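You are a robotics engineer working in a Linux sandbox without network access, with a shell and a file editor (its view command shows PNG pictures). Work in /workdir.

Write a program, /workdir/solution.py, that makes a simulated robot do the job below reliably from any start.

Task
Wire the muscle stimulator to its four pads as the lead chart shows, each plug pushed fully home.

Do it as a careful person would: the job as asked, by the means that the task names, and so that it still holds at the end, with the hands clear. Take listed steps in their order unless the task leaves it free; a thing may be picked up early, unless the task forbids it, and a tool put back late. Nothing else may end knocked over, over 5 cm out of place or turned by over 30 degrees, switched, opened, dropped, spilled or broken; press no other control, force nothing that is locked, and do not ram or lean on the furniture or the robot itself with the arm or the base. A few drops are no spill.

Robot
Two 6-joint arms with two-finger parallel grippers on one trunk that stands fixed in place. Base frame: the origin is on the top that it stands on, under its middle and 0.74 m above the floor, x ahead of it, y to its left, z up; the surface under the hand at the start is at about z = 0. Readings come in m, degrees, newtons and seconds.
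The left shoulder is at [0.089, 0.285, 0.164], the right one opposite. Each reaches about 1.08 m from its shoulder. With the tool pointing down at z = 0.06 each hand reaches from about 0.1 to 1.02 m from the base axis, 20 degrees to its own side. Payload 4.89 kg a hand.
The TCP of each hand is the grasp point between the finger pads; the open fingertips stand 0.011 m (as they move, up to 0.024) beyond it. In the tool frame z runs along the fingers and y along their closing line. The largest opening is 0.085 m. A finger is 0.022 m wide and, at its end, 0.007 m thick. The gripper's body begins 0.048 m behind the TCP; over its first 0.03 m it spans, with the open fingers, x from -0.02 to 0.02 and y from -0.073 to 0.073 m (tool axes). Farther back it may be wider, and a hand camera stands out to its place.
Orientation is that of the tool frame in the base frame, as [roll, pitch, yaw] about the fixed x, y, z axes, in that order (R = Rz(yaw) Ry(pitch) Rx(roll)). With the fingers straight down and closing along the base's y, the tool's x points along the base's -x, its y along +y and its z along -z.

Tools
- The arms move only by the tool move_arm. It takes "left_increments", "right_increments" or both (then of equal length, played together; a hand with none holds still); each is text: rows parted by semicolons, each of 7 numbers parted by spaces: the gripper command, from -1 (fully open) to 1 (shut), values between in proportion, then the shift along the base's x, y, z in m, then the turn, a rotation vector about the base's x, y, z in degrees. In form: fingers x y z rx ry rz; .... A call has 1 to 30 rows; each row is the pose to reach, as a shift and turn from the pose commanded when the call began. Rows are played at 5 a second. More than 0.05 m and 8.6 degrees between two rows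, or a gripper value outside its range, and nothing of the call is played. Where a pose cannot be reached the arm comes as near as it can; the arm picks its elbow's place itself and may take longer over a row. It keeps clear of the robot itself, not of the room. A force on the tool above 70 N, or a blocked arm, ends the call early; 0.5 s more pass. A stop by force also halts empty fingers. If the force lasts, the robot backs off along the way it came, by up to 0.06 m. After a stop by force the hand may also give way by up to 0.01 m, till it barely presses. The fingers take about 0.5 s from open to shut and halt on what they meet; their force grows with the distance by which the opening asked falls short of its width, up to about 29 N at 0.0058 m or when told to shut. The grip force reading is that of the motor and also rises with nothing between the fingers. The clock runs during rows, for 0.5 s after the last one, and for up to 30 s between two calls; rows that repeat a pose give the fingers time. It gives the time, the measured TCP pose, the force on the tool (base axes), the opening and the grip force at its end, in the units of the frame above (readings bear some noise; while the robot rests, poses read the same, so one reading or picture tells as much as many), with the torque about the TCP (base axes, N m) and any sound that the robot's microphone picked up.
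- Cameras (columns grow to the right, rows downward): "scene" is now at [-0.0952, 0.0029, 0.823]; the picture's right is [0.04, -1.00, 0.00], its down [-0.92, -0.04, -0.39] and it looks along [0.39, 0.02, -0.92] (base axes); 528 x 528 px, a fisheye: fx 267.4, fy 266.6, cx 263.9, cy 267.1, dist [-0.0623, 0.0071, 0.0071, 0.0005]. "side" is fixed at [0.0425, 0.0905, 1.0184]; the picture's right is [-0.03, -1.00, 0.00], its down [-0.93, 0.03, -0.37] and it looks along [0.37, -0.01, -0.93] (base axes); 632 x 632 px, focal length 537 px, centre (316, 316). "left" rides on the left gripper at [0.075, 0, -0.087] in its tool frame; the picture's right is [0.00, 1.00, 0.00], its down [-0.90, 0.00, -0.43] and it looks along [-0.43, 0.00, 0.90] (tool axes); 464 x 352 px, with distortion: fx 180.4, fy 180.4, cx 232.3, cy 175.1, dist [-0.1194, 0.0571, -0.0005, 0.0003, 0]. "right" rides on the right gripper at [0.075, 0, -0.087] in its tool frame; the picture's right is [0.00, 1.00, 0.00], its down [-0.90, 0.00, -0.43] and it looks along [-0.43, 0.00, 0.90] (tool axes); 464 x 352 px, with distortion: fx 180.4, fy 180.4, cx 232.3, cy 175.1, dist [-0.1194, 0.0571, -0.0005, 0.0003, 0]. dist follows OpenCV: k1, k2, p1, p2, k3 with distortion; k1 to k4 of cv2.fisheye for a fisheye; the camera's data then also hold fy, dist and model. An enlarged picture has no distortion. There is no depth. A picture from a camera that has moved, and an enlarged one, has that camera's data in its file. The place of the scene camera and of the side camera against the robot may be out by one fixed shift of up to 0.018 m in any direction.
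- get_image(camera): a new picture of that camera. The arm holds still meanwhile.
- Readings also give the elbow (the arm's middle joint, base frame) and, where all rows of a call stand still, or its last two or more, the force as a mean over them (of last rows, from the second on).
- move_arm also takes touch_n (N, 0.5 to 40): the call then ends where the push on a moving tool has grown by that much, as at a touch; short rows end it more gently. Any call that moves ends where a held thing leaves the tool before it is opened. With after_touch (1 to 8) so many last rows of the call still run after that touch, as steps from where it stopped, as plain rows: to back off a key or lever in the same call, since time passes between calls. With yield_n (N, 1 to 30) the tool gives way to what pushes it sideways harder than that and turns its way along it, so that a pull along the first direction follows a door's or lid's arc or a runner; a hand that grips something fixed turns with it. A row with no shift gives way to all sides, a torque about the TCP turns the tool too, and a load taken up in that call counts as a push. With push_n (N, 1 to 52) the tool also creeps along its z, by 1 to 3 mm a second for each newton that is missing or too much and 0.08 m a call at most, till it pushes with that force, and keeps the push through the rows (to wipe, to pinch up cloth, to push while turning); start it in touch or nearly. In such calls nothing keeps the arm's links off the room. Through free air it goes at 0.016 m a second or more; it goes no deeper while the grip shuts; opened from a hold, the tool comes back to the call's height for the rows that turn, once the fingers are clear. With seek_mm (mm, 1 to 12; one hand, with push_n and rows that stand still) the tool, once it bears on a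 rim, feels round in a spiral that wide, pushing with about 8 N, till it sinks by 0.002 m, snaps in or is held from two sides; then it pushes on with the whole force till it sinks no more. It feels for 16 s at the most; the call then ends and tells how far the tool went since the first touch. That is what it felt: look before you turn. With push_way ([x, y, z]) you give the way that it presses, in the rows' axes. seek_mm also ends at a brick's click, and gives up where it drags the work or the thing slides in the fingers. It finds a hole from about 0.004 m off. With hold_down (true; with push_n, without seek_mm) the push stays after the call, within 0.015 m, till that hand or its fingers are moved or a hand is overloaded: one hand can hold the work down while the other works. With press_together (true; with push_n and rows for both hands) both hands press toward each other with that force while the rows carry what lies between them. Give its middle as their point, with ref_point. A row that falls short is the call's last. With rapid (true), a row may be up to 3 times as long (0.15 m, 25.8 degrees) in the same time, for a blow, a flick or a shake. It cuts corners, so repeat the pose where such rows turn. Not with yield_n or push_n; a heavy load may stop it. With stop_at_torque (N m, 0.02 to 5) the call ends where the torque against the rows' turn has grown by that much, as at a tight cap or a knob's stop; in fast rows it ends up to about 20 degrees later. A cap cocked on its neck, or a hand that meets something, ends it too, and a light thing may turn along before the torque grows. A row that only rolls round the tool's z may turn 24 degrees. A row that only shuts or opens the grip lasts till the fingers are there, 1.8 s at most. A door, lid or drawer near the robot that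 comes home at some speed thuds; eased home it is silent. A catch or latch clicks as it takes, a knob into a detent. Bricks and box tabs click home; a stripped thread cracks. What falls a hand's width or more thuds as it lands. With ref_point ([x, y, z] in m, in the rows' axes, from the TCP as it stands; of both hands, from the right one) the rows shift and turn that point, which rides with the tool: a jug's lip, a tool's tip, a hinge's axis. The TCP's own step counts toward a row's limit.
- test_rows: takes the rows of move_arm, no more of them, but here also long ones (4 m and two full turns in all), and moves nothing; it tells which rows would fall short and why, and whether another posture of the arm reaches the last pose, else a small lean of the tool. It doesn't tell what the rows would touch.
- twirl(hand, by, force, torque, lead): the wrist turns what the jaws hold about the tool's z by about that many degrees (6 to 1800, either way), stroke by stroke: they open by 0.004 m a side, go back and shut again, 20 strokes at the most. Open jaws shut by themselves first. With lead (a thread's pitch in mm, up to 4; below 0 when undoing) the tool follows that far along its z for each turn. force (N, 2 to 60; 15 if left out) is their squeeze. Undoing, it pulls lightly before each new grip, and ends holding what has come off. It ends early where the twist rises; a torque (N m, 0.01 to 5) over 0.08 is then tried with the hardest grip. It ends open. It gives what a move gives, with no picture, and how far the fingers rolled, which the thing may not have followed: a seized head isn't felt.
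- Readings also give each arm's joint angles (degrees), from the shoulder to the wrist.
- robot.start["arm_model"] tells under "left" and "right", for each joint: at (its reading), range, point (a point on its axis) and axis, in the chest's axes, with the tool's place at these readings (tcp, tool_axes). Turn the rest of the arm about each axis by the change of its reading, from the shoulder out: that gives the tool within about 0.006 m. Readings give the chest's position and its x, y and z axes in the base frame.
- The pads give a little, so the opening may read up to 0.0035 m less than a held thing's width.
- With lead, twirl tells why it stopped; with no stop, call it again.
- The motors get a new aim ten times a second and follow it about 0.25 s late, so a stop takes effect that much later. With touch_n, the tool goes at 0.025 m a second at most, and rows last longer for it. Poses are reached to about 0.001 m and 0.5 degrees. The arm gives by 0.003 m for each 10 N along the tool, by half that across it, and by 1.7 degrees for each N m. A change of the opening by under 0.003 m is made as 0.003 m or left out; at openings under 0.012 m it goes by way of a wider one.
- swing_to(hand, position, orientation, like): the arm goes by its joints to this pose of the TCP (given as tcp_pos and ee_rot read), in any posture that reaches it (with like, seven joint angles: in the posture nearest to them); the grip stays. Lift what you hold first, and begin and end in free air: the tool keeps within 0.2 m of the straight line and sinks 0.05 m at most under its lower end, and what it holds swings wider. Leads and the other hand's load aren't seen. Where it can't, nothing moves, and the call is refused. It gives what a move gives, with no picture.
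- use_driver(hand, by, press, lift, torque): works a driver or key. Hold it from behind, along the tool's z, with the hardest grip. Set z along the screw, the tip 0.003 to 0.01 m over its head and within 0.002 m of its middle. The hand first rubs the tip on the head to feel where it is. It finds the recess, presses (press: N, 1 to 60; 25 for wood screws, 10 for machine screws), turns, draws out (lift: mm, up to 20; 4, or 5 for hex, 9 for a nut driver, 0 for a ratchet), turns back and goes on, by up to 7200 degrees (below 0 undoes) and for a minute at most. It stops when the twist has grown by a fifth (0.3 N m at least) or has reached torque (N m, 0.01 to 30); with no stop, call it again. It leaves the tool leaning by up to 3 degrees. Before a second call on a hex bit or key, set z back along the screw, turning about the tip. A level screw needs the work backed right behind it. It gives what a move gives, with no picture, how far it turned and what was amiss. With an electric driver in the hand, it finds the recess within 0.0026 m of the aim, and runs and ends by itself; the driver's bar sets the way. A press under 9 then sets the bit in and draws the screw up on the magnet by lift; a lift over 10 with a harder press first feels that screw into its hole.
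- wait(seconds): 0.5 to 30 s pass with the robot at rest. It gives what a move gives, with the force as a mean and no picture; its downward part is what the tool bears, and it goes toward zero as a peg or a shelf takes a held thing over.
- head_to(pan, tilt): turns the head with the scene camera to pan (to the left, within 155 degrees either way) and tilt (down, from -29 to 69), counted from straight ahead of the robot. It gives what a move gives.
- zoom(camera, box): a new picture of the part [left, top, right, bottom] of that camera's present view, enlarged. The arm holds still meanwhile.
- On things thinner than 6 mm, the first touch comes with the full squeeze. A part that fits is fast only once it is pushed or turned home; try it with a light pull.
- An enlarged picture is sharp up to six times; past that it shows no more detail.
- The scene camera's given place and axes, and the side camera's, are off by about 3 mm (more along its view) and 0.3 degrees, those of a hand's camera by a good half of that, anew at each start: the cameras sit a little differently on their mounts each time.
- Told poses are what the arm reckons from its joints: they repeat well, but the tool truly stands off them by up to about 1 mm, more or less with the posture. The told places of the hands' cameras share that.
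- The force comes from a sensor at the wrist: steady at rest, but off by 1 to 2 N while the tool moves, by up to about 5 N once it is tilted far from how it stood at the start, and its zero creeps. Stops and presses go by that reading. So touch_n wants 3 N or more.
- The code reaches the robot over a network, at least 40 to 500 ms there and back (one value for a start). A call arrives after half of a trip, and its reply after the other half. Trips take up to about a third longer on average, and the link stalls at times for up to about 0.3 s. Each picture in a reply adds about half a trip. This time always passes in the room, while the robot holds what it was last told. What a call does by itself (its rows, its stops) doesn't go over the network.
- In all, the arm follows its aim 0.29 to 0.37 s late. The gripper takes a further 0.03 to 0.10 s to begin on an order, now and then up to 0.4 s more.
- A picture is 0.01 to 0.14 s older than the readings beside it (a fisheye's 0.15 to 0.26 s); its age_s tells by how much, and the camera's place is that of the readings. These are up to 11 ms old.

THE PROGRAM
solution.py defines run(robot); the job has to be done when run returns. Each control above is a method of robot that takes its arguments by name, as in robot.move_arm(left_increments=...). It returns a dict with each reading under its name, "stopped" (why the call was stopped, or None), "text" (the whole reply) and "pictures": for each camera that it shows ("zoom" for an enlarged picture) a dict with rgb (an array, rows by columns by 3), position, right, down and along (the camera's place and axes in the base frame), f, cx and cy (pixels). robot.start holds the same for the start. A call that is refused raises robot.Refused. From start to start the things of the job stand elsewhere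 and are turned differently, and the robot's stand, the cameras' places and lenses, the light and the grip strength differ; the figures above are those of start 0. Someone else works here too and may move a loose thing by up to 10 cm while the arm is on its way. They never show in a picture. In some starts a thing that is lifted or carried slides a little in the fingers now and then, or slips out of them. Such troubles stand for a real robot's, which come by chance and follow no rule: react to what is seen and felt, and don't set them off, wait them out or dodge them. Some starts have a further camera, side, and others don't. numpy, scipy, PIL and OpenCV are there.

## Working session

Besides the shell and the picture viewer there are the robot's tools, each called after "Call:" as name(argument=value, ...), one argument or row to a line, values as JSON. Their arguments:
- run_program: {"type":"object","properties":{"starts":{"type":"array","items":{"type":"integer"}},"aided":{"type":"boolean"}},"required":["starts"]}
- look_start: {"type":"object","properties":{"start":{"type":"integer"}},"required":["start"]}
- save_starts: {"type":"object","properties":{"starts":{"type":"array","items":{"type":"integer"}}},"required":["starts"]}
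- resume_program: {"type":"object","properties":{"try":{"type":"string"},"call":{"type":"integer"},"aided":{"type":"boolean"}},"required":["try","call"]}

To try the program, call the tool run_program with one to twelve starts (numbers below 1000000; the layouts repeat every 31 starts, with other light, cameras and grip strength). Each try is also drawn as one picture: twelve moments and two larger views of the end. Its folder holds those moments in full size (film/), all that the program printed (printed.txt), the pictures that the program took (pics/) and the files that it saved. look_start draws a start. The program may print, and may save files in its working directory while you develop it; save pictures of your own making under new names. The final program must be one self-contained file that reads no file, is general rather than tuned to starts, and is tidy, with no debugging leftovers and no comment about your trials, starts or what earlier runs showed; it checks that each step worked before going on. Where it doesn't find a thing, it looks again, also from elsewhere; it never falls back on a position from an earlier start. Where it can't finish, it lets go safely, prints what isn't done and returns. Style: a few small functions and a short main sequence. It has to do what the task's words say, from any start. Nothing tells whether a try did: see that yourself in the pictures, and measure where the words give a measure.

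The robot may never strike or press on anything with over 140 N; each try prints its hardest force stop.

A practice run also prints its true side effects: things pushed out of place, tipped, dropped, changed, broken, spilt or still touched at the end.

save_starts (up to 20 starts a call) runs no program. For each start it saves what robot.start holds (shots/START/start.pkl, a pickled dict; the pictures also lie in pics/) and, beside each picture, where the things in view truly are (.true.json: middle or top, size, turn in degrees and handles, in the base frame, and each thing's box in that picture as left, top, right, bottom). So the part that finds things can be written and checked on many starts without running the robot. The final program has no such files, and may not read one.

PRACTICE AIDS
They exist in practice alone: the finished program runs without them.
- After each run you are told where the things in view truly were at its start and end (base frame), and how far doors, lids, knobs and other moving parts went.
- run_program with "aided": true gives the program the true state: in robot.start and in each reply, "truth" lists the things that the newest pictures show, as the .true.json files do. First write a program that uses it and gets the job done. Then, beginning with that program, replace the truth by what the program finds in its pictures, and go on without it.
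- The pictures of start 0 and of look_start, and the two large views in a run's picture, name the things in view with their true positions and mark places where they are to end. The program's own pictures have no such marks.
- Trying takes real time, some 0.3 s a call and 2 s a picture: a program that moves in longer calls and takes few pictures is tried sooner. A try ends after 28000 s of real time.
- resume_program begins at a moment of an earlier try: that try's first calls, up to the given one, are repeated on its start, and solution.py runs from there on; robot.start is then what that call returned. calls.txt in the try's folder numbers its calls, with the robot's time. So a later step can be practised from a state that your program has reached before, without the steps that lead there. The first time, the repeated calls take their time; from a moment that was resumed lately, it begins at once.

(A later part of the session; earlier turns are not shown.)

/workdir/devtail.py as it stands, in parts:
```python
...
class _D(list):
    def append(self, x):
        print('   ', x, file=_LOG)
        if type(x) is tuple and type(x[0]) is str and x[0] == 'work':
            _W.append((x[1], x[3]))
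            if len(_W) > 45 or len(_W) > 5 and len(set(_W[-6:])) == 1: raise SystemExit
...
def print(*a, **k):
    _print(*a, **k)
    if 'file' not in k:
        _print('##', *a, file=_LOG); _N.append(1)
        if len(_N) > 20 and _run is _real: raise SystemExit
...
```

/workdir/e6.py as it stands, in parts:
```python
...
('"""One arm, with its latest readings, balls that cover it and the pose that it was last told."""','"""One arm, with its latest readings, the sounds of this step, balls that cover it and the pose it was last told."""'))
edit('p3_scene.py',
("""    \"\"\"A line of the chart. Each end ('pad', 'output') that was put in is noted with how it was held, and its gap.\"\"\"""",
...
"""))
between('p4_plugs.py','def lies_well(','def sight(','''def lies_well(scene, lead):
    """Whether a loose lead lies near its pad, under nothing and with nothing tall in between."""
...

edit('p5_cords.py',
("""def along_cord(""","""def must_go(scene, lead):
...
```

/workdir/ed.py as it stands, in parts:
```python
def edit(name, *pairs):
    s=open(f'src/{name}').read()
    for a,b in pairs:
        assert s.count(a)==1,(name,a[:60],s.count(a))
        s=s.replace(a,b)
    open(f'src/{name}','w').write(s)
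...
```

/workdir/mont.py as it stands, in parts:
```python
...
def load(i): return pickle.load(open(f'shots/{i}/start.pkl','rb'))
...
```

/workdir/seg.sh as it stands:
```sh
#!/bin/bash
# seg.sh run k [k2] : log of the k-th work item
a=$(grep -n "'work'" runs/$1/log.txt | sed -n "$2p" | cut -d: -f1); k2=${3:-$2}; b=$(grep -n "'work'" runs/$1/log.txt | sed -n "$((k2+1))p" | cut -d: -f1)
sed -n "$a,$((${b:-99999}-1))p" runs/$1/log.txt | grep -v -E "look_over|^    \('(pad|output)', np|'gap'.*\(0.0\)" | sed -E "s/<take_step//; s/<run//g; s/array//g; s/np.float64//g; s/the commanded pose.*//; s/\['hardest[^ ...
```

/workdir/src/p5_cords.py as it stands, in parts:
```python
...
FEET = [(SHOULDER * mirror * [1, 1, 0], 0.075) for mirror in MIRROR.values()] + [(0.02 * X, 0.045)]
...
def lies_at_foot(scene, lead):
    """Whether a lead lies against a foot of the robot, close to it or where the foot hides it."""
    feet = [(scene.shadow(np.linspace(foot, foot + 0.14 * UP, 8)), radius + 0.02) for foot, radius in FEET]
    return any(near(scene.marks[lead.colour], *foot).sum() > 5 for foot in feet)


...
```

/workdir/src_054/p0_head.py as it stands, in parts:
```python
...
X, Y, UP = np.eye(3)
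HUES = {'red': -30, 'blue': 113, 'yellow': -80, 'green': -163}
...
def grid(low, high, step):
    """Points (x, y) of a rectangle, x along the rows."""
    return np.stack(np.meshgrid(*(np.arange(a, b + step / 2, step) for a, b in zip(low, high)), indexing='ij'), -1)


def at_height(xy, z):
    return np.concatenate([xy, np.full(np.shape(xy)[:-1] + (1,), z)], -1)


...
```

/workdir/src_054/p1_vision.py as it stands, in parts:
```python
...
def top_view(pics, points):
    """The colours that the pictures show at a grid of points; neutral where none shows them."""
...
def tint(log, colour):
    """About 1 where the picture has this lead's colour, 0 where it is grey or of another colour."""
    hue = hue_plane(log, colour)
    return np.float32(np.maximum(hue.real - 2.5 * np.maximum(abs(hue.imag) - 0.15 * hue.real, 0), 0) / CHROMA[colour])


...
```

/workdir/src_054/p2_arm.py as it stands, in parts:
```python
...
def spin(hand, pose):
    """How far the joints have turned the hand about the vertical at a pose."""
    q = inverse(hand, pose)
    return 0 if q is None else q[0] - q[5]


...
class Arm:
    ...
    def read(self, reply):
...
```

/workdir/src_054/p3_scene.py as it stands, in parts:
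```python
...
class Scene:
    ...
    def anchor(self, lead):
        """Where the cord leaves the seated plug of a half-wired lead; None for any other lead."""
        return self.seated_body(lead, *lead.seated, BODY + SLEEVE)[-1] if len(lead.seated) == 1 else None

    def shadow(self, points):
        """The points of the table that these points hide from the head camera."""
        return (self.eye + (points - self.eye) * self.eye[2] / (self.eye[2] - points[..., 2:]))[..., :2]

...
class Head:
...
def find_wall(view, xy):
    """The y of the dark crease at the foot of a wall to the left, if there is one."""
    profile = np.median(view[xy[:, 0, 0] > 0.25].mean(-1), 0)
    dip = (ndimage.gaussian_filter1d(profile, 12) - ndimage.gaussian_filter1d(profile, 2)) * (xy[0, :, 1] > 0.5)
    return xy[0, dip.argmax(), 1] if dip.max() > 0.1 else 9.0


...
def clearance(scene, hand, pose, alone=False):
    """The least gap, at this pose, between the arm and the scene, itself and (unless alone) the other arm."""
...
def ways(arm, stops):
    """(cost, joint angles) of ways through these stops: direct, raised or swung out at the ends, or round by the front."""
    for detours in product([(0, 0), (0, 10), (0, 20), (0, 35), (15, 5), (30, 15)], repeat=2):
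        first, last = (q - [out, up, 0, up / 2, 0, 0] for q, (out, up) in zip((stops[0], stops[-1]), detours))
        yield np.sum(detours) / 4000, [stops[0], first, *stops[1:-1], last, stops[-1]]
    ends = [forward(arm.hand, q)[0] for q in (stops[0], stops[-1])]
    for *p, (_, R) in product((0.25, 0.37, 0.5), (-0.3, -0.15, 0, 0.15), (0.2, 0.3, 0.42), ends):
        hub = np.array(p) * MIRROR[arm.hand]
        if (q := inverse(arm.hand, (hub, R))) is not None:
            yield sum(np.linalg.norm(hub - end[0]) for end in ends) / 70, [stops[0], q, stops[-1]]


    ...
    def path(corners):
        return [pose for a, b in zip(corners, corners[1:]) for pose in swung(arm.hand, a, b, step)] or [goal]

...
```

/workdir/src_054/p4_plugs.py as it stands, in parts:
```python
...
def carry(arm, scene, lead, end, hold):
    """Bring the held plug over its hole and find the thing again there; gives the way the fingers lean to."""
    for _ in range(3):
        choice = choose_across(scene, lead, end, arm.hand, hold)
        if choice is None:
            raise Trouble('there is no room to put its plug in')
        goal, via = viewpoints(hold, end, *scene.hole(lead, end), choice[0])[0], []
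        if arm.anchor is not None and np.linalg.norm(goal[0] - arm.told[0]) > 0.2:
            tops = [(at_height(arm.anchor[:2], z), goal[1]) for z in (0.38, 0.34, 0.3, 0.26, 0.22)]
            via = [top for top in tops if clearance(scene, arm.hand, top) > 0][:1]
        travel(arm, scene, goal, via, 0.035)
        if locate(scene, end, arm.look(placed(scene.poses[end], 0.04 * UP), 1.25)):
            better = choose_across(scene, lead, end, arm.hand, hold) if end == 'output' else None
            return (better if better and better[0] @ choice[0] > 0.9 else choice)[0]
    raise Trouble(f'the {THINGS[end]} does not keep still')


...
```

```bash
cd /workdir && cat > q.py <<'EOF'
from tv import *
import re,glob,os,pickle
step=0.0015
xy=grid((0.0,-0.5),(0.66,1.0),step)
def surveys(run):
    L=open(f'runs/{run}/log.txt').read().split('\n')
    Z=[int(re.search(r' z(\d+)',l).group(1)) for l in L if 'look<look_over<survey' in l]
    return [Z[i:i+3] for i in range(0,len(Z)-2,3)]
def dips(view):
    out=[]
    g=view[xy[:,0,0]>0.25].mean(-1)
    col=np.max([tint(view[xy[:,0,0]>0.25],c) for c in HUES],0)>0.25
    col=ndimage.maximum_filter(col,5)
    for mode in range(3):
        if mode==0: profile=np.median(g,0)
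        if mode==1:
            gg=np.where(col,np.nan,g); profile=np.nanmedian(gg,0); profile=np.where(np.isnan(profile),np.nanmedian(profile),profile)
        if mode<2:
            dip=(ndimage.gaussian_filter1d(profile,12)-ndimage.gaussian_filter1d(profile,2))*(xy[0,:,1]>0.5)
        else:
            d=(ndimage.gaussian_filter1d(g,12,axis=1)-ndimage.gaussian_filter1d(g,2,axis=1))*~col
            dip=np.median(d,0)*(xy[0,:,1]>0.5)
        out.append((round(xy[0,dip.argmax(),1],3),round(float(dip.max()),2)))
    return out
for run in sorted(os.listdir('runs')):
    if run<'042' or not os.path.exists(f'runs/{run}/log.txt'): continue
    S=surveys(run)
    if not S: continue
    res=[]
    for z in [S[0],S[len(S)//2],S[-1]]:
        pics=[pickle.load(open(f'runs/{run}/z{k:03d}.pkl','rb'))['pic'] for k in z]
        res.append(dips(top_view(pics,at_height(xy,0.004))))
    print(run,int(run.split('start')[1])%31,' | '.join(' '.join(f'{a}:{b}' for a,b in r) for r in res))
EOF
timeout 550 python q.py 2>&1 | grep -v Warn | grep -v nanmedian
```

```text
042_start13 13 0.897:0.19 0.897:0.19 0.897:0.2 | 0.897:0.18 0.897:0.18 0.897:0.19 | 0.897:0.19 0.897:0.19 0.897:0.2
042_start15 15 0.586:0.19 0.825:0.18 0.823:0.19 | 0.822:0.19 0.822:0.19 0.822:0.19 | 0.822:0.2 0.822:0.2 0.822:0.2
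042_start16 16 0.849:0.21 0.849:0.21 0.849:0.22 | 0.849:0.21 0.849:0.21 0.849:0.22 | 0.849:0.21 0.849:0.21 0.849:0.22
042_start18 18 0.846:0.18 0.846:0.18 0.846:0.19 | 0.846:0.18 0.846:0.18 0.846:0.18 | 0.846:0.19 0.846:0.19 0.846:0.2
042_start45 14 0.895:0.2 0.895:0.2 0.895:0.21 | 0.895:0.2 0.895:0.2 0.894:0.2 | 0.895:0.2 0.895:0.2 0.895:0.2
042_start51 20 0.882:0.2 0.882:0.2 0.882:0.2 | 0.882:0.2 0.882:0.2 0.882:0.2 | 0.882:0.2 0.882:0.2 0.882:0.2
045_start13 13 0.897:0.19 0.897:0.19 0.897:0.2 | 0.897:0.18 0.897:0.18 0.897:0.19 | 0.897:0.18 0.897:0.18 0.897:0.19
045_start36 5 0.844:0.2 0.844:0.2 0.844:0.2 | 0.844:0.19 0.844:0.19 0.844:0.19 | 0.844:0.2 0.844:0.2 0.843:0.2
045_start37 6 0.933:0.18 0.933:0.18 0.933:0.18 | 0.931:0.17 0.931:0.17 0.931:0.17 | 0.931:0.18 0.931:0.18 0.933:0.18
045_start44 13 0.88:0.18 0.88:0.18 0.88:0.18 | 0.882:0.18 0.882:0.18 0.882:0.18 | 0.88:0.18 0.88:0.18 0.882:0.19
045_start50 19 0.781:0.24 0.781:0.24 0.781:0.24 | 0.781:0.24 0.781:0.24 0.78:0.24 | 0.781:0.24 0.781:0.24 0.781:0.24
045_start82 20 0.88:0.2 0.88:0.2 0.88:0.2 | 0.88:0.19 0.88:0.19 0.88:0.2 | 0.88:0.2 0.88:0.2 0.88:0.2
046_start113 20 0.885:0.19 0.885:0.19 0.885:0.19 | 0.885:0.19 0.885:0.19 0.885:0.19 | 0.885:0.19 0.885:0.19 0.885:0.19
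046_start32 1 0.825:0.19 0.825:0.19 0.825:0.2 | 0.825:0.19 0.825:0.19 0.825:0.19 | 0.825:0.19 0.825:0.19 0.825:0.19
046_start35 4 0.835:0.21 0.835:0.21 0.834:0.21 | 0.834:0.21 0.834:0.21 0.835:0.21 | 0.835:0.21 0.835:0.21 0.834:0.21
046_start40 9 0.642:0.29 0.642:0.29 0.642:0.28 | 0.643:0.29 0.643:0.29 0.643:0.28 | 0.643:0.29 0.643:0.29 0.643:0.28
046_start41 10 0.639:0.3 0.639:0.3 0.639:0.29 | 0.639:0.3 0.639:0.3 0.639:0.3 | 0.639:0.3 0.639:0.3 0.639:0.29
046_start76 14 0.894:0.19 0.894:0.19 0.892:0.19 | 0.892:0.19 0.892:0.19 0.892:0.19 | 0.894:0.18 0.894:0.18 0.894:0.19
047_start107 14 0.889:0.21 0.889:0.21 0.889:0.21 | 0.889:0.2 0.889:0.2 0.889:0.2 | 0.889:0.2 0.889:0.2 0.889:0.2
047_start144 20 0.894:0.19 0.894:0.19 0.894:0.19 | 0.894:0.19 0.894:0.19 0.894:0.19 | 0.894:0.18 0.894:0.18 0.894:0.18
048_start21 21 0.9:0.19 0.9:0.19 0.9:0.2 | 0.9:0.19 0.9:0.19 0.9:0.19 | 0.9:0.2 0.9:0.2 0.9:0.19
048_start22 22 0.901:0.18 0.901:0.18 0.901:0.19 | 0.901:0.18 0.901:0.18 0.901:0.18 | 0.901:0.18 0.901:0.18 0.901:0.18
048_start23 23 0.79:0.23 0.79:0.23 0.79:0.23 | 0.79:0.22 0.79:0.22 0.79:0.22 | 0.79:0.22 0.79:0.22 0.79:0.22
048_start24 24 0.888:0.19 0.888:0.19 0.888:0.19 | 0.888:0.18 0.888:0.18 0.888:0.18 | 0.888:0.18 0.888:0.18 0.888:0.19
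048_start25 25 0.952:0.18 0.952:0.18 0.952:0.18 | 0.952:0.18 0.952:0.18 0.952:0.18 | 0.952:0.18 0.952:0.18 0.952:0.18
048_start26 26 0.792:0.2 0.792:0.2 0.792:0.2 | 0.792:0.19 0.792:0.19 0.792:0.2 | 0.792:0.19 0.792:0.19 0.792:0.2
049_start23 23 0.79:0.23 0.79:0.23 0.79:0.23 | 0.79:0.23 0.79:0.23 0.79:0.23 | 0.79:0.23 0.79:0.23 0.79:0.23
050_start23 23 0.79:0.23 0.79:0.23 0.79:0.23 | 0.79:0.22 0.79:0.22 0.79:0.22 | 0.79:0.22 0.79:0.22 0.79:0.22
051_start23 23 0.79:0.23 0.79:0.23 0.79:0.23 | 0.79:0.22 0.79:0.22 0.79:0.22 | 0.79:0.22 0.79:0.22 0.79:0.22
054_start169 14 0.879:0.2 0.879:0.2 0.879:0.2 | 0.879:0.19 0.879:0.19 0.879:0.19 | 0.879:0.19 0.879:0.19 0.879:0.19
054_start206 20 0.897:0.22 0.897:0.22 0.897:0.22 | 0.897:0.21 0.897:0.21 0.895:0.21 | 0.897:0.22 0.897:0.22 0.897:0.22
054_start27 27 0.877:0.2 0.877:0.2 0.877:0.2 | 0.877:0.2 0.877:0.2 0.877:0.2 | 0.877:0.2 0.877:0.2 0.877:0.2
054_start28 28 0.639:0.23 0.897:0.19 0.897:0.19 | 0.639:0.24 0.897:0.19 0.897:0.19 | 0.637:0.24 0.897:0.2 0.897:0.2
054_start29 29 0.738:0.26 0.738:0.26 0.738:0.26 | 0.738:0.25 0.738:0.25 0.738:0.26 | 0.738:0.26 0.738:0.26 0.738:0.27
054_start30 30 0.913:0.2 0.913:0.2 0.913:0.2 | 0.913:0.19 0.913:0.19 0.913:0.19 | 0.913:0.19 0.913:0.19 0.913:0.19
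```

```bash
cd /workdir && cat > q.py <<'EOF'
from ed import *
edit('p3_scene.py',('''    profile = np.median(view[xy[:, 0, 0] > 0.25].mean(-1), 0)
    dip = (ndimage.gaussian_filter1d(profile, 12) - ndimage.gaussian_filter1d(profile, 2)) * (xy[0, :, 1] > 0.5)
''','''    view = view[xy[:, 0, 0] > 0.25]
    wide, narrow = (ndimage.gaussian_filter1d(view.mean(-1), width, 1) for width in (12, 2))
    cords = ndimage.maximum_filter(np.max([tint(view, colour) for colour in HUES], 0) > 0.25, 5)
    dip = np.median((wide - narrow) * ~cords, 0) * (xy[0, :, 1] > 0.5)
'''))
edit('p5_cords.py',('''    feet = [(scene.shadow(np.linspace(foot, foot + 0.14 * UP, 8)), radius + 0.02) for foot, radius in FEET]
''','''    feet = [(scene.shadow(np.linspace(foot, foot + height * UP, 8)), radius + margin)
            for (foot, radius), (height, margin) in product(FEET, [(0.07, 0.037), (0.14, 0.02)])]
'''))
EOF
python q.py; W=190 ./seg.sh 054_start206 6 7 | head -90; ./wk.sh 054_start206
```

```text
 ('work', 'green', ['pad', 'output'], 'move_lead', ([ 0.525, 0.646, 0. , 60. ]), '')
154 t360 travel<pinch<move_lead l [0.5422 0.3147 0.361 ] [177, -1, 72] F [0.1, -0.4, 0.1] w 0.0201 0.2 
155 t364 travel<pinch<move_lead l [0.525 0.6463 0.1137] [180, 0, 60] F [0.0, 0.2, 0.5] w 0.0201 0.1 
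156 z046 look<sight<pinch left real 321
157 t366 come_down<pinch<move_lead l [0.5269 0.6464 0.0449] [180, 0, 60] F [-0.1, -0.2, 0.2] w 0.0201 0.0 
158 t368 come_down<pinch<move_lead l [0.5272 0.6471 0.0238] [180, 0, 60] F [-0.3, -0.8, 3.6] w 0.0201 0.1 
159 z047 look<pinch<move_lead left real 323
160 t370 grip<take<pinch l [0.5272 0.6473 0.0238] [180, 0, 60] F [-1.0, -0.7, 3.5] w 0.0033 24.9 
161 t371 pinch<move_lead l [0.5271 0.6472 0.0273] [180, 0, 60] F [0.2, -0.7, -0.3] w 0.0027 25.3 
162 t373 move_lead l [0.527 0.647 0.2034] [180, 0, 60] F [0.1, 0.3, -0.5] w 0.0027 24.9 
163 t375 move_lead l [0.5265 0.6466 0.3742] [180, 0, 60] F [-0.1, -0.3, -0.8] w 0.0027 25.2 
164 t376 move_lead l [0.5267 0.6471 0.4599] [180, 0, 60] F [-0.2, 0.1, -0.6] w 0.0027 24.7 
165 t381 move_lead l [0.2725 0.2626 0.4596] [180, 0, 60] F [0.1, 0.0, -0.1] w 0.0027 24.7 
166 t386 move_lead l [0.187 0.0331 0.239 ] [-180, 0, 60] F [0.0, 0.2, 0.2] w 0.0027 24.7 
167 t390 move_lead l [ 0.3735 -0.0749 0.0344] [-180, 0, 60] F [-0.4, -0.3, -0.2] w 0.0027 24.2 
168 t391 grip<release<let_go l [ 0.3734 -0.0748 0.0343] [-180, 0, 60] F [-0.1, 0.0, 0.1] w 0.0255 0.1 
169 t393 let_go<move_lead l [ 0.374 -0.0748 0.1536] [-180, 0, 60] F [-0.2, -0.3, -0.7] w 0.0255 0.1 
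170 t398 rise<retire<withdraw l [ 0.3738 -0.0746 0.26 ] [-180, 0, 60] F [-0.3, -0.2, -0.3] w 0.0255 0.2 
171 t403 travel<retire<withdraw l [-0.0394 0.2138 0.6723] [180, 0, 100] F [0.0, 0.1, 0.2] w 0.0255 0.1 
 ('state', {'red': ['output', 'pad'], 'blue': [], 'yellow': [], 'green': []})
 ('work', 'green', ['pad', 'output'], 'plug_in', ([ 0.1575, 0.07 , 0. , 140. ]), ('pad', 'left', 42))
175 t413 travel<pick_plug<plug_in l [0.2145 0.022 0.092 ] [180, -42, 140] F [-0.6, -3.1, 0.1] w 0.0255 0.1 
176 z051 look<sight<pick_plug left real 369
177 t415 come_down<pick_plug<plug_in l [0.1726 0.0564 0.0446] [-180, -42, 143] F [-0.6, -3.2, -0.1] w 0.0255 0.0 
178 t417 come_down<pick_plug<plug_in l [0.1661 0.0611 0.0252] [-180, -42, 143] F [-0.7, -3.6, -0.2] w 0.0255 0.1 
179 z052 look<pick_plug<plug_in left real 371
 ('plug', 1.0, ([-1.1642, -0.0155, -1.5252, -0.1823, 0.0748, -0.0655]))
 ('hold', ([-0.004 , 0. , 0.0244]), ([0.7714, 0. , 0.6363]))
180 t419 grip<take<pick_plug l [0.1662 0.0609 0.0252] [-180, -42, 143] F [-0.7, -3.9, 0.3] w 0.012 25.0 
181 t421 pick_plug<plug_in l [0.1659 0.0613 0.1054] [-180, -42, 143] F [-0.6, -3.4, -0.1] w 0.0117 24.7 
182 z053 look<check_hold<pick_plug left real 376
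 ('plug', 0.77, ([ 0.2253, 0.482 , 0.0269, 0.0168, 0.1077, -0.0305]))
 ('aside', -0.48, -0.58, 0.2)
183 t426 travel<carry<plug_in l [0.2661 0.2096 0.1878] [180, 28, -120] F [-1.1, -1.0, 2.2] w 0.0117 25.1 
184 z054 look<carry<plug_in left real 384
 ('flat', (0.9), ([ 0.2532, 0.2085, -0.0008, -0.0181, -0.1662, 0.1271]))
185 t428 take_aim<plug_in l [0.2783 0.2352 0.1083] [-180, 51, -120] F [-2.4, -1.8, 4.8] w 0.0117 24.8 
186 z055 look<take_aim<plug_in left real 388
 ('flat', (0.72), ([0.2536, 0.2088, 0. , 0.167 , 0.0314, 0.0112]))
187 z056 look<check_hold<plug_in left real 389
 ('plug', 0.77, ([ 1.258 , 0.5351, -0.0399, 0.0119, -0.1388, -0.0244]))
 ('aside', -1.12, -1.22, 1.3)
188 t431 approach<plug_in l [0.2786 0.2356 0.075 ] [-180, 51, -120] F [-2.0, -1.9, 4.6] w 0.0117 25.0 
189 z057 look<cord_in_gap<shed_cords left real 391
190 t432 find_hole<plug_in l [0.2786 0.2359 0.0729] [-180, 51, -120] F [-2.0, -1.7, 4.3] w 0.0117 25.0 
191 t436 find_hole<plug_in l [0.279 0.2361 0.0645] [-180, 51, -120] F [-2.3, -1.9, 2.3] w 0.0117 24.9 row 10 (left hand): TOUCH; the 
 ('peck', (0, 0), 5.5, (([-0.0029, -0.0012, 0.0253]), ([0.7714, 0. , 0.6363])))
192 t438 push<push_home<plug_in l [0.279 0.2356 0.0585] [-180, 51, -120] F [-2.6, -2.9, 2.2] w 0.0117 24.8 row 9 (left hand): TOUCH; the c
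 ('pushed', 11.4, ([-2.5563, -0.5812, -0.0554]))
193 t439 grip<push_home<plug_in l [0.2791 0.2357 0.0603] [-180, 50, -120] F [-2.2, -1.9, 4.6] w 0.0168 0.1 
194 t440 grip<push_home<plug_in l [0.279 0.2358 0.0603] [-180, 50, -120] F [-2.7, -1.6, 4.8] w 0.0117 24.8 
195 t443 push<push_home<plug_in l [0.2794 0.2352 0.0521] [-180, 51, -120] F [-6.4, -0.4, 23.1] w 0.0117 24.9 ['heard: snap'] 
196 t444 push<push_home<plug_in l [0.2793 0.2354 0.0535] [180, 50, -120] F [-2.2, -1.6, 4.5] w 0.0117 25.1 
 ('pushed', 16.6, ([ 2.5629, -0.791 , -0.2273]))
197 t446 grip<release<let_go l [0.2794 0.2352 0.0536] [179, 51, -121] F [-2.1, -2.0, 4.6] w 0.0261 0.1 
198 t448 let_go<plug_in l [0.2589 0.2021 0.1548] [179, 51, -121] F [-2.3, -1.8, 4.3] w 0.0261 0.0 
199 t453 rise<retire<withdraw l [0.2594 0.2018 0.2611] [180, 51, -121] F [-2.3, -1.7, 3.7] w 0.0261 0.1 
200 t458 travel<retire<withdraw l [0.0193 0.1613 0.6156] [171, -2, 125] F [-0.2, 0.0, 0.4] w 0.0261 0.1 
201 t460 travel<retire<withdraw l [-0.04 0.2132 0.6731] [180, 0, 100] F [0.4, 0.0, -0.4] w 0.0261 0.0 
 ('state', {'red': ['output', 'pad'], 'blue': [], 'yellow': [], 'green': ['pad']})
== 054_start206
1 (work, red, [pad, output], slide_back, ([0.286, 0.444, 0. , 9. ]), ((0.03),))
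2 (work, red, [pad, output], slide_back, ([ 0.304, 0.446, 0. , -3. ]), ((0.024999999999999998),))
3 (work, red, [pad, output], move_lead, ([ 0.117, 0.139, 0. , 160. ]), )
4 (work, red, [pad, output], plug_in, ([ 0.201 , 0.1165, 0.008 , 160. ]), (pad, right, 42))
5 (work, red, [output], plug_in, ([ 0.147, 0.01 , 0. , 210. ]), (output, left, 16))
6 (work, green, [pad, output], move_lead, ([ 0.525, 0.646, 0. , 60. ]), )
7 (work, green, [pad, output], plug_in, ([ 0.1575, 0.07 , 0. , 140. ]), (pad, left, 42))
8 (work, green, [output], plug_in, ([ 0.1605, 0.0145, 0. , 220. ]), (output, left, -5))
9 (work, blue, [pad, output], plug_in, ([ 0.141, -0.02 , 0. , 190. ]), (pad, left, 42))
10 (work, blue, [output], move_lead, ([ 0.1605, -0.0785, 0. , 220. ]), )
11 (work, blue, [output], plug_in, ([ 0.207 , 0.0085, 0. , 220. ]), (output, left, -20))
12 (work, yellow, [pad, output], move_lead, ([ 0.27 , 0.7285, 0. , 30. ]), )
13 (work, yellow, [pad, output], move_lead, ([ 0.5355, -0.101 , 0. , 170. ]), )
14 (work, yellow, [pad, output], plug_in, ([ 0.228, -0.02 , 0. , 200. ]), (pad, right, 36))
15 (work, yellow, [output], plug_in, ([ 0.276, -0.002, 0. , 260. ]), (output, left, -12))
## yellow lead: there is no room to move it
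16## no lead can be worked on
## yellow lead: there is no room to move it
17## no lead can be worked on
## yellow lead: there is no room to move it
18## no lead can be worked on
## yellow lead: there is no room to move it
19## no lead can be worked on
## yellow lead: there is no room to move it
20## no lead can be worked on
## yellow lead: there is no room to move it
21## no lead can be worked on
## Not done: the yellow lead into output 3
```

```bash
cd /workdir && W=175 ./seg.sh 054_start206 15 | head -100
```

```text
 ('work', 'yellow', ['output'], 'plug_in', ([ 0.276, -0.002, 0. , 260. ]), ('output', 'left', -12))
437 t1002 travel<pick_plug<plug_in l [ 0.2448 -0.0488 0.2156] [176, 9, -127] F [-0.4, -0.1, 1.0] w 0.0255 0.0 
438 t1004 travel<pick_plug<plug_in l [ 0.2746 -0.0129 0.1138] [180, 12, -100] F [-0.6, -0.3, 1.2] w 0.0255 0.2 
439 z115 look<sight<pick_plug left real 1032
440 t1006 come_down<pick_plug<plug_in l [0.2746 0.0036 0.0478] [-180, 12, -100] F [-0.3, -0.8, 1.4] w 0.0255 0.1 
441 t1008 come_down<pick_plug<plug_in l [0.2751 0.0059 0.0257] [-180, 12, -100] F [-0.3, -0.7, 1.3] w 0.0255 0.0 
442 z116 look<pick_plug<plug_in left real 1034
 ('plug', 0.98, ([-1.2726, 0.6248, -1.646 , -0.0993, 0.7101, 0.0099]))
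443 t1010 pick_plug<plug_in l [0.275 0.0068 0.0258] [-180, 12, -100] F [-0.5, -0.8, 1.2] w 0.0255 0.0 
 ('hold', ([ 0.0119, -0. , 0.0194]), ([ 0.9782, 0. , -0.2076]))
444 t1011 grip<take<pick_plug l [0.2749 0.0069 0.0258] [-180, 12, -100] F [-0.2, -0.7, 1.2] w 0.0117 24.6 
445 t1013 pick_plug<plug_in l [0.2758 0.0069 0.1056] [-180, 12, -100] F [-0.7, -0.8, 0.6] w 0.0117 25.2 
446 z117 look<check_hold<pick_plug left real 1038
 ('plug', 0.79, ([-0.0596, 1.0618, -0.063 , 0.0017, 0.0656, 0.0211]))
 ('aside', -1.06, -1.06, -0.1)
447 t1018 travel<carry<plug_in l [0.2799 0.0746 0.2508] [178, -11, 128] F [0.0, -0.9, 0.4] w 0.012 25.0 
448 t1023 travel<carry<plug_in l [0.2174 0.1631 0.3799] [-175, 12, -5] F [0.0, -1.0, -0.6] w 0.012 25.0 
449 t1028 travel<carry<plug_in l [0.2812 0.2536 0.3137] [-175, -10, 127] F [-0.2, -1.1, 0.1] w 0.0117 25.1 
450 t1033 travel<carry<plug_in l [0.2988 0.353 0.2458] [169, 4, -100] F [-0.2, -1.1, -0.5] w 0.0117 24.5 
451 t1037 travel<carry<plug_in l [0.2844 0.4162 0.1973] [-175, 12, -5] F [-0.3, -1.2, -0.1] w 0.0117 24.7 
452 z118 look<carry<plug_in left real 1075
 ('flat', (0.99), ([ 0.3275, 0.4435, -0.0005, -5.7142, -0.2003, -0.0009]))
453 t1039 take_aim<plug_in l [0.26 0.4254 0.1245] [-175, 12, -5] F [0.1, -0.9, 0.0] w 0.0117 25.1 
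454 z119 look<take_aim<plug_in left real 1079
 ('flat', (0.99), ([ 0.3278, 0.4436, -0.0003, -5.7288, -0.2971, -0.1233]))
455 z120 look<check_hold<plug_in left real 1079
 ('plug', 0.59, ([-2.5336, -2.3201, 0.0931, -0.0164, 0.0159, 0.2265]))
 ('aside', 1.26, 1.21, -2.5)
456 t1042 approach<plug_in l [0.2313 0.4304 0.0572] [-175, 12, -5] F [-0.4, -0.6, 0.4] w 0.0117 24.7 
457 t1044 find_hole<plug_in l [0.2338 0.4301 0.0568] [-175, 12, -5] F [-7.3, 0.1, 1.3] w 0.0117 25.1 
458 t1045 find_hole<plug_in l [0.2341 0.43 0.0566] [-175, 12, -5] F [-0.9, -0.3, -0.3] w 0.0117 23.9 row 4 (left hand): TOUCH; the c
 ('peck', (0, 0), -3.8, (([0.0093, 0.0012, 0.02 ]), ([ 0.9782, 0. , -0.2076])))
459 t1046 find_hole<plug_in l [0.233 0.4312 0.0579] [-175, 12, -5] F [-0.4, -0.9, -0.2] w 0.0117 25.1 
460 t1047 find_hole<plug_in l [0.2346 0.4303 0.0558] [-175, 12, -5] F [-4.2, -0.9, 0.4] w 0.0117 24.6 
461 t1049 find_hole<plug_in l [0.2347 0.4302 0.0556] [-175, 12, -5] F [-1.9, -0.4, -0.4] w 0.0117 24.8 row 4 (left hand): TOUCH; the c
 ('peck', (0, 1.6), -3.1, (([0.0093, 0.0012, 0.02 ]), ([ 0.9782, 0. , -0.2076])))
462 t1050 find_hole<plug_in l [0.2334 0.431 0.0556] [-174, 12, -4] F [-0.8, -0.8, 0.0] w 0.0117 25.0 
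463 t1051 find_hole<plug_in l [0.2349 0.4302 0.0586] [-174, 12, -4] F [-3.9, 0.7, -0.5] w 0.0117 25.1 
464 t1053 find_hole<plug_in l [0.2349 0.4302 0.0585] [-174, 12, -4] F [-1.6, -0.4, -0.5] w 0.0117 25.2 row 4 (left hand): TOUCH; the c
 ('peck', (0, -1.6), -3.1, (([0.0093, 0.0012, 0.02 ]), ([ 0.9782, 0. , -0.2076])))
465 t1054 find_hole<plug_in l [0.2334 0.4305 0.0595] [-175, 12, -5] F [0.0, -0.3, -0.4] w 0.0117 24.0 
466 t1055 find_hole<plug_in l [0.2345 0.4288 0.0574] [-175, 12, -5] F [-3.4, 0.8, 0.7] w 0.0117 24.8 
467 t1056 find_hole<plug_in l [0.2346 0.4288 0.0569] [-175, 12, -5] F [-1.7, -0.2, -0.4] w 0.0117 25.4 row 4 (left hand): TOUCH; the c
 ('peck', (1.5, 0), -3.0, (([0.0093, 0.0012, 0.02 ]), ([ 0.9782, 0. , -0.2076])))
468 t1058 find_hole<plug_in l [0.2327 0.429 0.0581] [-175, 12, -5] F [-0.3, -0.5, -0.2] w 0.0117 25.2 
469 t1059 find_hole<plug_in l [0.235 0.4315 0.0581] [-175, 12, -5] F [-3.1, -1.7, -0.2] w 0.0117 25.1 
470 t1060 find_hole<plug_in l [0.235 0.4316 0.058 ] [-175, 12, -5] F [-1.7, -0.5, -0.6] w 0.0117 25.0 row 4 (left hand): TOUCH; the c
 ('peck', (-1.5, 0), -3.0, (([0.0093, 0.0012, 0.02 ]), ([ 0.9782, 0. , -0.2076])))
471 t1061 find_hole<plug_in l [0.2331 0.4327 0.0568] [-175, 12, -5] F [-0.2, -0.9, 0.0] w 0.0117 24.4 
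472 t1062 find_hole<plug_in l [0.2349 0.4307 0.0537] [-175, 12, -5] F [-2.1, -0.2, 0.8] w 0.0117 24.9 
473 t1064 find_hole<plug_in l [0.2349 0.4307 0.0536] [-175, 12, -5] F [-2.0, -0.4, 0.0] w 0.0117 25.0 row 3 (left hand): TOUCH; the c
 ('peck', (0, 3.2), -3.0, (([0.0093, 0.0012, 0.02 ]), ([ 0.9782, 0. , -0.2076])))
474 t1065 find_hole<plug_in l [0.2329 0.4304 0.0539] [-174, 12, -4] F [-0.4, -0.6, 0.5] w 0.0117 24.6 
475 t1066 find_hole<plug_in l [0.2349 0.4297 0.0599] [-174, 12, -4] F [-2.8, 0.0, -0.9] w 0.0117 24.7 
476 t1068 find_hole<plug_in l [0.235 0.4297 0.06 ] [-174, 12, -5] F [-2.2, -0.2, -0.4] w 0.0117 24.8 row 4 (left hand): TOUCH; the c
 ('peck', (0, -3.2), -3.0, (([0.0093, 0.0012, 0.02 ]), ([ 0.9782, 0. , -0.2076])))
477 t1069 find_hole<plug_in l [0.233 0.4307 0.0611] [-175, 12, -5] F [-0.4, -0.8, 0.0] w 0.0117 24.6 
478 t1071 plug_in l [0.2323 0.4308 0.1035] [-175, 12, -5] F [-0.2, -0.8, -0.4] w 0.0117 25.1 
479 t1072 take_aim<plug_in l [0.263 0.428 0.1255] [-175, 12, -5] F [-0.3, -0.4, -0.5] w 0.0117 24.2 
480 z121 look<take_aim<plug_in left real 1146
 ('flat', (0.99), ([ 0.3287, 0.4435, -0.0004, -5.4858, -0.3113, -0.0949]))
481 z122 look<check_hold<plug_in left real 1146
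 ('plug', 0.55, ([-1.1132, 0.4261, 0.0827, -0.0162, 0.0492, 0.3178]))
 ('aside', 0.78, 0.68, -1.1)
482 t1075 approach<plug_in l [0.2339 0.4297 0.0571] [-175, 12, -5] F [-0.3, -0.4, 0.3] w 0.0117 24.9 
483 t1076 find_hole<plug_in l [0.2351 0.4295 0.057 ] [-175, 12, -4] F [-9.0, -1.2, 1.9] w 0.0117 24.6 
484 t1079 find_hole<plug_in l [0.2436 0.4279 0.0565] [-175, 12, -4] F [-12.3, -0.9, 0.3] w 0.0117 24.6 
 ('peck', (0, 0), 3.7, (([0.0082, 0.0007, 0.0202]), ([ 0.9782, 0. , -0.2076])))
485 t1085 travel<brace<push_home r [0.2987 0.2467 0.2184] [-171, 18, -95] F [0.1, -0.2, 1.2] w 0.0 19.9 oF [-11.7, -0.9, 0.2] 
486 t1088 travel<brace<push_home r [0.3098 0.2995 0.142 ] [-144, 45, -75] F [-1.0, 0.0, 2.8] w 0.0 19.9 oF [-11.8, -0.5, 0.4] 
487 t1089 brace<push_home<plug_in r [0.3344 0.3421 0.1071] [-144, 45, -75] F [-1.7, -0.3, 2.6] w 0.0 19.7 oF [-11.3, -1.1, 0.3] 
488 t1092 bear_down<push_home<plug_in r [0.3336 0.3415 0.0966] [-142, 47, -73] F [-4.9, -4.1, 39.6] w 0.0 20.0 oF [-10.7, -0.7, -1.2] 
489 t1093 bear_down<push_home<plug_in r [0.3333 0.3415 0.0965] [-141, 47, -73] F [7.1, -2.6, 39.6] w 0.0 20.1 oF [-10.9, -0.5, -0.7] 
490 t1095 bear_down<push_home<plug_in r [0.3332 0.3414 0.0965] [-141, 47, -73] F [10.1, 1.0, 39.6] w 0.0 20.1 oF [-10.7, -0.3, -0.7] 
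491 t1098 push<push_home<plug_in l [0.2487 0.4282 0.0543] [-175, 13, -4] F [-0.7, -0.1, 0.1] w 0.012 24.8 oF [7.3, 0.5, 41.0] row 9 (left hand): TOUCH; the c
 ('pushed', 8.5, ([-5.4521, 0.0621, 3.0921]))
492 t1100 grip<push_home<plug_in l [0.248 0.428 0.0538] [-175, 13, -4] F [-0.5, -0.2, 0.4] w 0.0168 0.0 oF [7.6, 0.8, 41.1] 
493 t1101 grip<push_home<plug_in l [0.248 0.428 0.0537] [-175, 13, -4] F [-0.4, -0.4, 0.3] w 0.0117 25.2 oF [7.4, 0.4, 40.7] 
494 t1104 bear_down<push_home<plug_in r [0.3315 0.3411 0.0963] [-141, 47, -73] F [7.8, 0.7, 41.1] w 0.0 19.8 
495 t1105 bear_down<push_home<plug_in r [0.3314 0.3411 0.0964] [-141, 47, -73] F [9.6, -2.4, 41.1] w 0.0 20.5 
496 t1108 push<push_home<plug_in l [0.2512 0.4282 0.0518] [-175, 14, -4] F [-2.3, -0.1, -0.2] w 0.0117 25.3 oF [9.4, -1.7, 41.1] row 9 (left hand): TOUCH; the c
 ('pushed', 10.7, ([-3.3172, -0.1054, 5.8888]))
497 t1109 grip<push_home<plug_in l [0.2507 0.4269 0.0535] [-175, 13, -4] F [-0.4, -0.7, -0.1] w 0.0177 0.0 oF [9.3, -1.8, 41.1] 
498 t1111 grip<push_home<plug_in l [0.2509 0.4271 0.0538] [-175, 13, -4] F [-0.6, -0.6, -0.1] w 0.012 22.7 oF [9.4, -1.8, 41.3] 
499 t1113 bear_down<push_home<plug_in r [0.3312 0.3412 0.0964] [-141, 47, -73] F [9.8, -1.7, 39.3] w 0.0 20.3 
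500 t1116 push<push_home<plug_in l [0.2552 0.4268 0.0494] [-175, 14, -4] F [-25.5, 4.0, -0.6] w 0.0117 23.1 oF [9.5, -1.8, 39.6] 
501 t1117 push<push_home<plug_in l [0.2547 0.4261 0.0505] [-175, 14, -4] F [-1.5, -0.7, -0.4] w 0.0117 23.2 oF [9.6, -1.8, 39.0] 
 ('pushed', 14.3, ([0.3406, 1.9604, 7.0602]))
502 t1119 ease_off<push_home<plug_in r [0.3265 0.3415 0.1029] [-144, 45, -75] F [-0.8, -0.2, 1.6] w 0.0 20.2 
503 t1120 ease_off<push_home<plug_in r [0.3024 0.2985 0.137 ] [-144, 45, -75] F [-0.7, 0.2, 2.2] w 0.0 20.6 
504 t1126 rise<retire<push_home r [0.3022 0.2988 0.2609] [-144, 45, -75] F [-0.9, 0.0, 1.7] w 0.0 20.3 
505 t1131 travel<retire<push_home r [0.1661 0.1388 0.5524] [-174, 24, -101] F [0.4, 0.2, 0.9] w 0.0 19.8 
506 t1135 travel<retire<push_home r [-0.0397 -0.2138 0.6716] [180, 0, -100] F [0.4, 0.2, 0.2] w 0.0 19.7 
507 t1136 grip<release<leave_output l [0.2546 0.4262 0.0501] [-175, 14, -4] F [-0.2, -1.0, -0.5] w 0.0255 0.0 
508 t1139 leave_output<plug_in l [0.2367 0.4276 0.1192] [-175, 12, -5] F [-0.1, -0.8, -0.6] w 0.0255 0.0 
509 t1140 grip<release<let_go r [-0.0397 -0.2138 0.6717] [180, 0, -100] F [0.4, 0.8, 0.5] w 0.0261 0.0 
510 t1142 let_go<withdraw r [-0.04 -0.2136 0.7348] [180, 0, -100] F [0.2, 0.1, 0.3] w 0.0261 0.1 
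511 t1144 travel<retire<withdraw r [-0.0391 -0.2135 0.6715] [180, 0, -100] F [0.0, 0.1, 1.2] w 0.0261 0.0 
512 t1150 rise<retire<withdraw l [0.2365 0.4275 0.26 ] [-175, 12, -5] F [-0.2, -0.7, -0.7] w 0.0255 0.0 
513 t1155 travel<retire<withdraw l [0.1984 0.2436 0.495 ] [175, 4, -129] F [-0.6, 0.1, 0.5] w 0.0255 0.1 
```

```bash
cd /workdir && grep -l "left the tool\|has left" runs/*/log.txt | tr '\n' ' '; grep -h -c "left the tool" runs/05*/log.txt | tr '\n' ' '; python sv.py 054_start206 15 16
```

```text
runs/021_start0/log.txt runs/021_start11/log.txt runs/023_start11/log.txt runs/024_start10/log.txt runs/024_start2/log.txt runs/026_start10/log.txt runs/028_start1/log.txt runs/028_start14/log.txt runs/028_start6/log.txt runs/028_start8/log.txt runs/030_start14/log.txt runs/030_start3/log.txt runs/033_start14/log.txt runs/033_start20/log.txt runs/033_start4/log.txt runs/034_start20/log.txt runs/034_start4/log.txt runs/034_start9/log.txt runs/035_start12/log.txt runs/035_start14/log.txt runs/035_start20/log.txt runs/035_start4/log.txt runs/040_start12/log.txt runs/041_start12/log.txt runs/042_start13/log.txt runs/042_start15/log.txt runs/042_start16/log.txt runs/042_start18/log.txt runs/042_start45/log.txt runs/042_start51/log.txt runs/045_start13/log.txt runs/045_start36/log.txt runs/045_start37/log.txt runs/045_start44/log.txt runs/045_start50/log.txt runs/045_start82/log.txt runs/046_start113/log.txt runs/046_start32/log.txt runs/046_start35/log.txt runs/046_start40/log.txt runs/046_start41/log.txt runs/046_start76/log.txt runs/047_start107/log.txt runs/048_start21/log.txt runs/048_start22/log.txt runs/048_start23/log.txt runs/048_start24/log.txt runs/048_start25/log.txt runs/048_start26/log.txt runs/052_start138/log.txt runs/054_start28/log.txt 0 0 1 0 0 0 0 0 0 0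 0 0 2 0 0 
```

View /workdir/v/m.png

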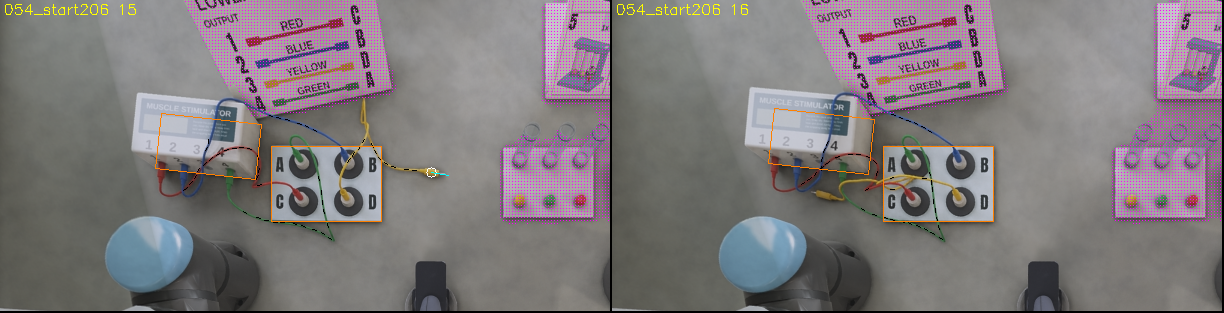

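```bash
cd /workdir && cat > q.py <<'EOF'
from ed import *
edit('p4_plugs.py',('''            tops = [(at_height(arm.anchor[:2], z), goal[1]) for z in (0.38, 0.34, 0.3, 0.26, 0.22)]
            via = [top for top in tops if clearance(scene, arm.hand, top) > 0][:1]
''','''            tops = [(at_height(arm.anchor[:2], z), R) for z, (_, R) in product((0.38, 0.34, 0.3, 0.26, 0.22), (goal, arm.told))]
            low, high = sorted(spin(arm.hand, pose) for pose in (arm.told, goal))
            via = [top for top in tops if low - 40 < spin(arm.hand, top) < high + 40 and clearance(scene, arm.hand, top) > 0][:1]
'''))
edit('p3_scene.py',('''            yield sum(np.linalg.norm(hub - end[0]) for end in ends) / 70, [stops[0], q, stops[-1]]
''','''            there, on = np.diff([stop[0] - stop[5] for stop in (stops[0], q, stops[-1])])
            wound = (abs(there) + abs(on) - abs(there + on)) * (arm.taken_at is not None)
            yield sum(np.linalg.norm(hub - end[0]) for end in ends) / 70 + wound / 20000, [stops[0], q, stops[-1]]
'''))
EOF
python q.py; python - <<'EOF'
import pickle,glob
for f in sorted(glob.glob('runs/052_start67/z*.pkl')):
    d=pickle.load(open(f,'rb'))
    if 'check_hold' in d['who']:
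        print(f,d['who']); 
        for t in d['truth']: print(str(t)[:400])
        break
EOF
```

```text
runs/052_start67/z021.pkl enlarged<look<check_hold
{'name': 'red lead', 'centre': [0.402, -0.077, 0.023], 'corners': [[0.488, -0.139, 0.003], [0.498, -0.111, 0.002], [0.305, -0.006, 0.006], [0.286, -0.047, 0.086]], 'top_z': 0.086}
{'name': 'red plug', 'centre': [0.283, 0.004, 0.006], 'size': [0.012, 0.012, 0.052], 'yaw': -114.0, 'tilt': 90, 'foot_top_z': [-0.001, 0.013]}
{'name': 'red plug', 'centre': [0.264, -0.037, 0.086], 'size': [0.012, 0.012, 0.052], 'yaw': -113.0, 'tilt': 90, 'foot_top_z': [0.08, 0.093]}
{'name': 'blue lead', 'centre': [0.305, -0.141, 0.002], 'corners': [[0.174, -0.151, 0.006], [0.413, -0.159, 0.002], [0.411, -0.127, 0.002], [0.194, -0.109, 0.006]], 'top_z': 0.006}
{'name': 'blue plug', 'centre': [0.172, -0.099, 0.006], 'size': [0.012, 0.012, 0.052], 'yaw': -115.0, 'tilt': 90, 'foot_top_z': [0.0, 0.012]}
{'name': 'blue plug', 'centre': [0.153, -0.141, 0.006], 'size': [0.012, 0.012, 0.052], 'yaw': -115.0, 'tilt': 90, 'foot_top_z': [0.0, 0.012]}
{'name': 'yellow lead', 'centre': [0.306, 0.641, 0.002], 'corners': [[0.413, 0.612, 0.002], [0.416, 0.642, 0.002], [0.187, 0.683, 0.006], [0.181, 0.637, 0.006]], 'top_z': 0.006}
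{'name': 'yellow plug', 'centre': [0.164, 0.686, 0.006], 'size': [0.012, 0.012, 0.052], 'yaw': -99.0, 'tilt': 90, 'foot_top_z': [0.0, 0.012]}
{'name': 'yellow plug', 'centre': [0.157, 0.641, 0.006], 'size': [0.012, 0.012, 0.052], 'yaw': -99.0, 'tilt': 90, 'foot_top_z': [0.0, 0.012]}
{'name': 'green lead', 'centre': [0.474, 0.59, 0.002], 'corners': [[0.358, 0.541, 0.006], [0.578, 0.595, 0.002], [0.571, 0.63, 0.002], [0.348, 0.585, 0.006]], 'top_z': 0.006}
{'name': 'green plug', 'centre': [0.325, 0.58, 0.006], 'size': [0.012, 0.012, 0.052], 'yaw': -78.0, 'tilt': 90, 'foot_top_z': [0.0, 0.012]}
{'name': 'green plug', 'centre': [0.335, 0.536, 0.006], 'size': [0.012, 0.012, 0.052], 'yaw': -78.0, 'tilt': 90, 'foot_top_z': [0.0, 0.012]}
{'name': 'clear tube', 'centre': [0.345, -0.225, 0.064], 'size': [0.028, 0.028, 0.115], 'yaw': 180.0, 'tilt': 0, 'foot_top_z': [0.006, 0.121]}
{'name': 'yellow ball', 'centre': [0.265, -0.225, 0.017], 'size': [0.021, 0.021, 0.021], 'yaw': 180.0, 'tilt': 0, 'foot_top_z': [0.006, 0.027]}
{'name': 'pad board', 'centre': [0.236, 0.157, 0.014], 'size': [0.22, 0.15, 0.028], 'yaw': -85.0, 'tilt': 0, 'foot_top_z': [0.0, 0.028]}
{'name': 'clear tube', 'centre': [0.345, -0.285, 0.064], 'size': [0.028, 0.028, 0.115], 'yaw': 180.0, 'tilt': 0, 'foot_top_z': [0.006, 0.121]}
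```

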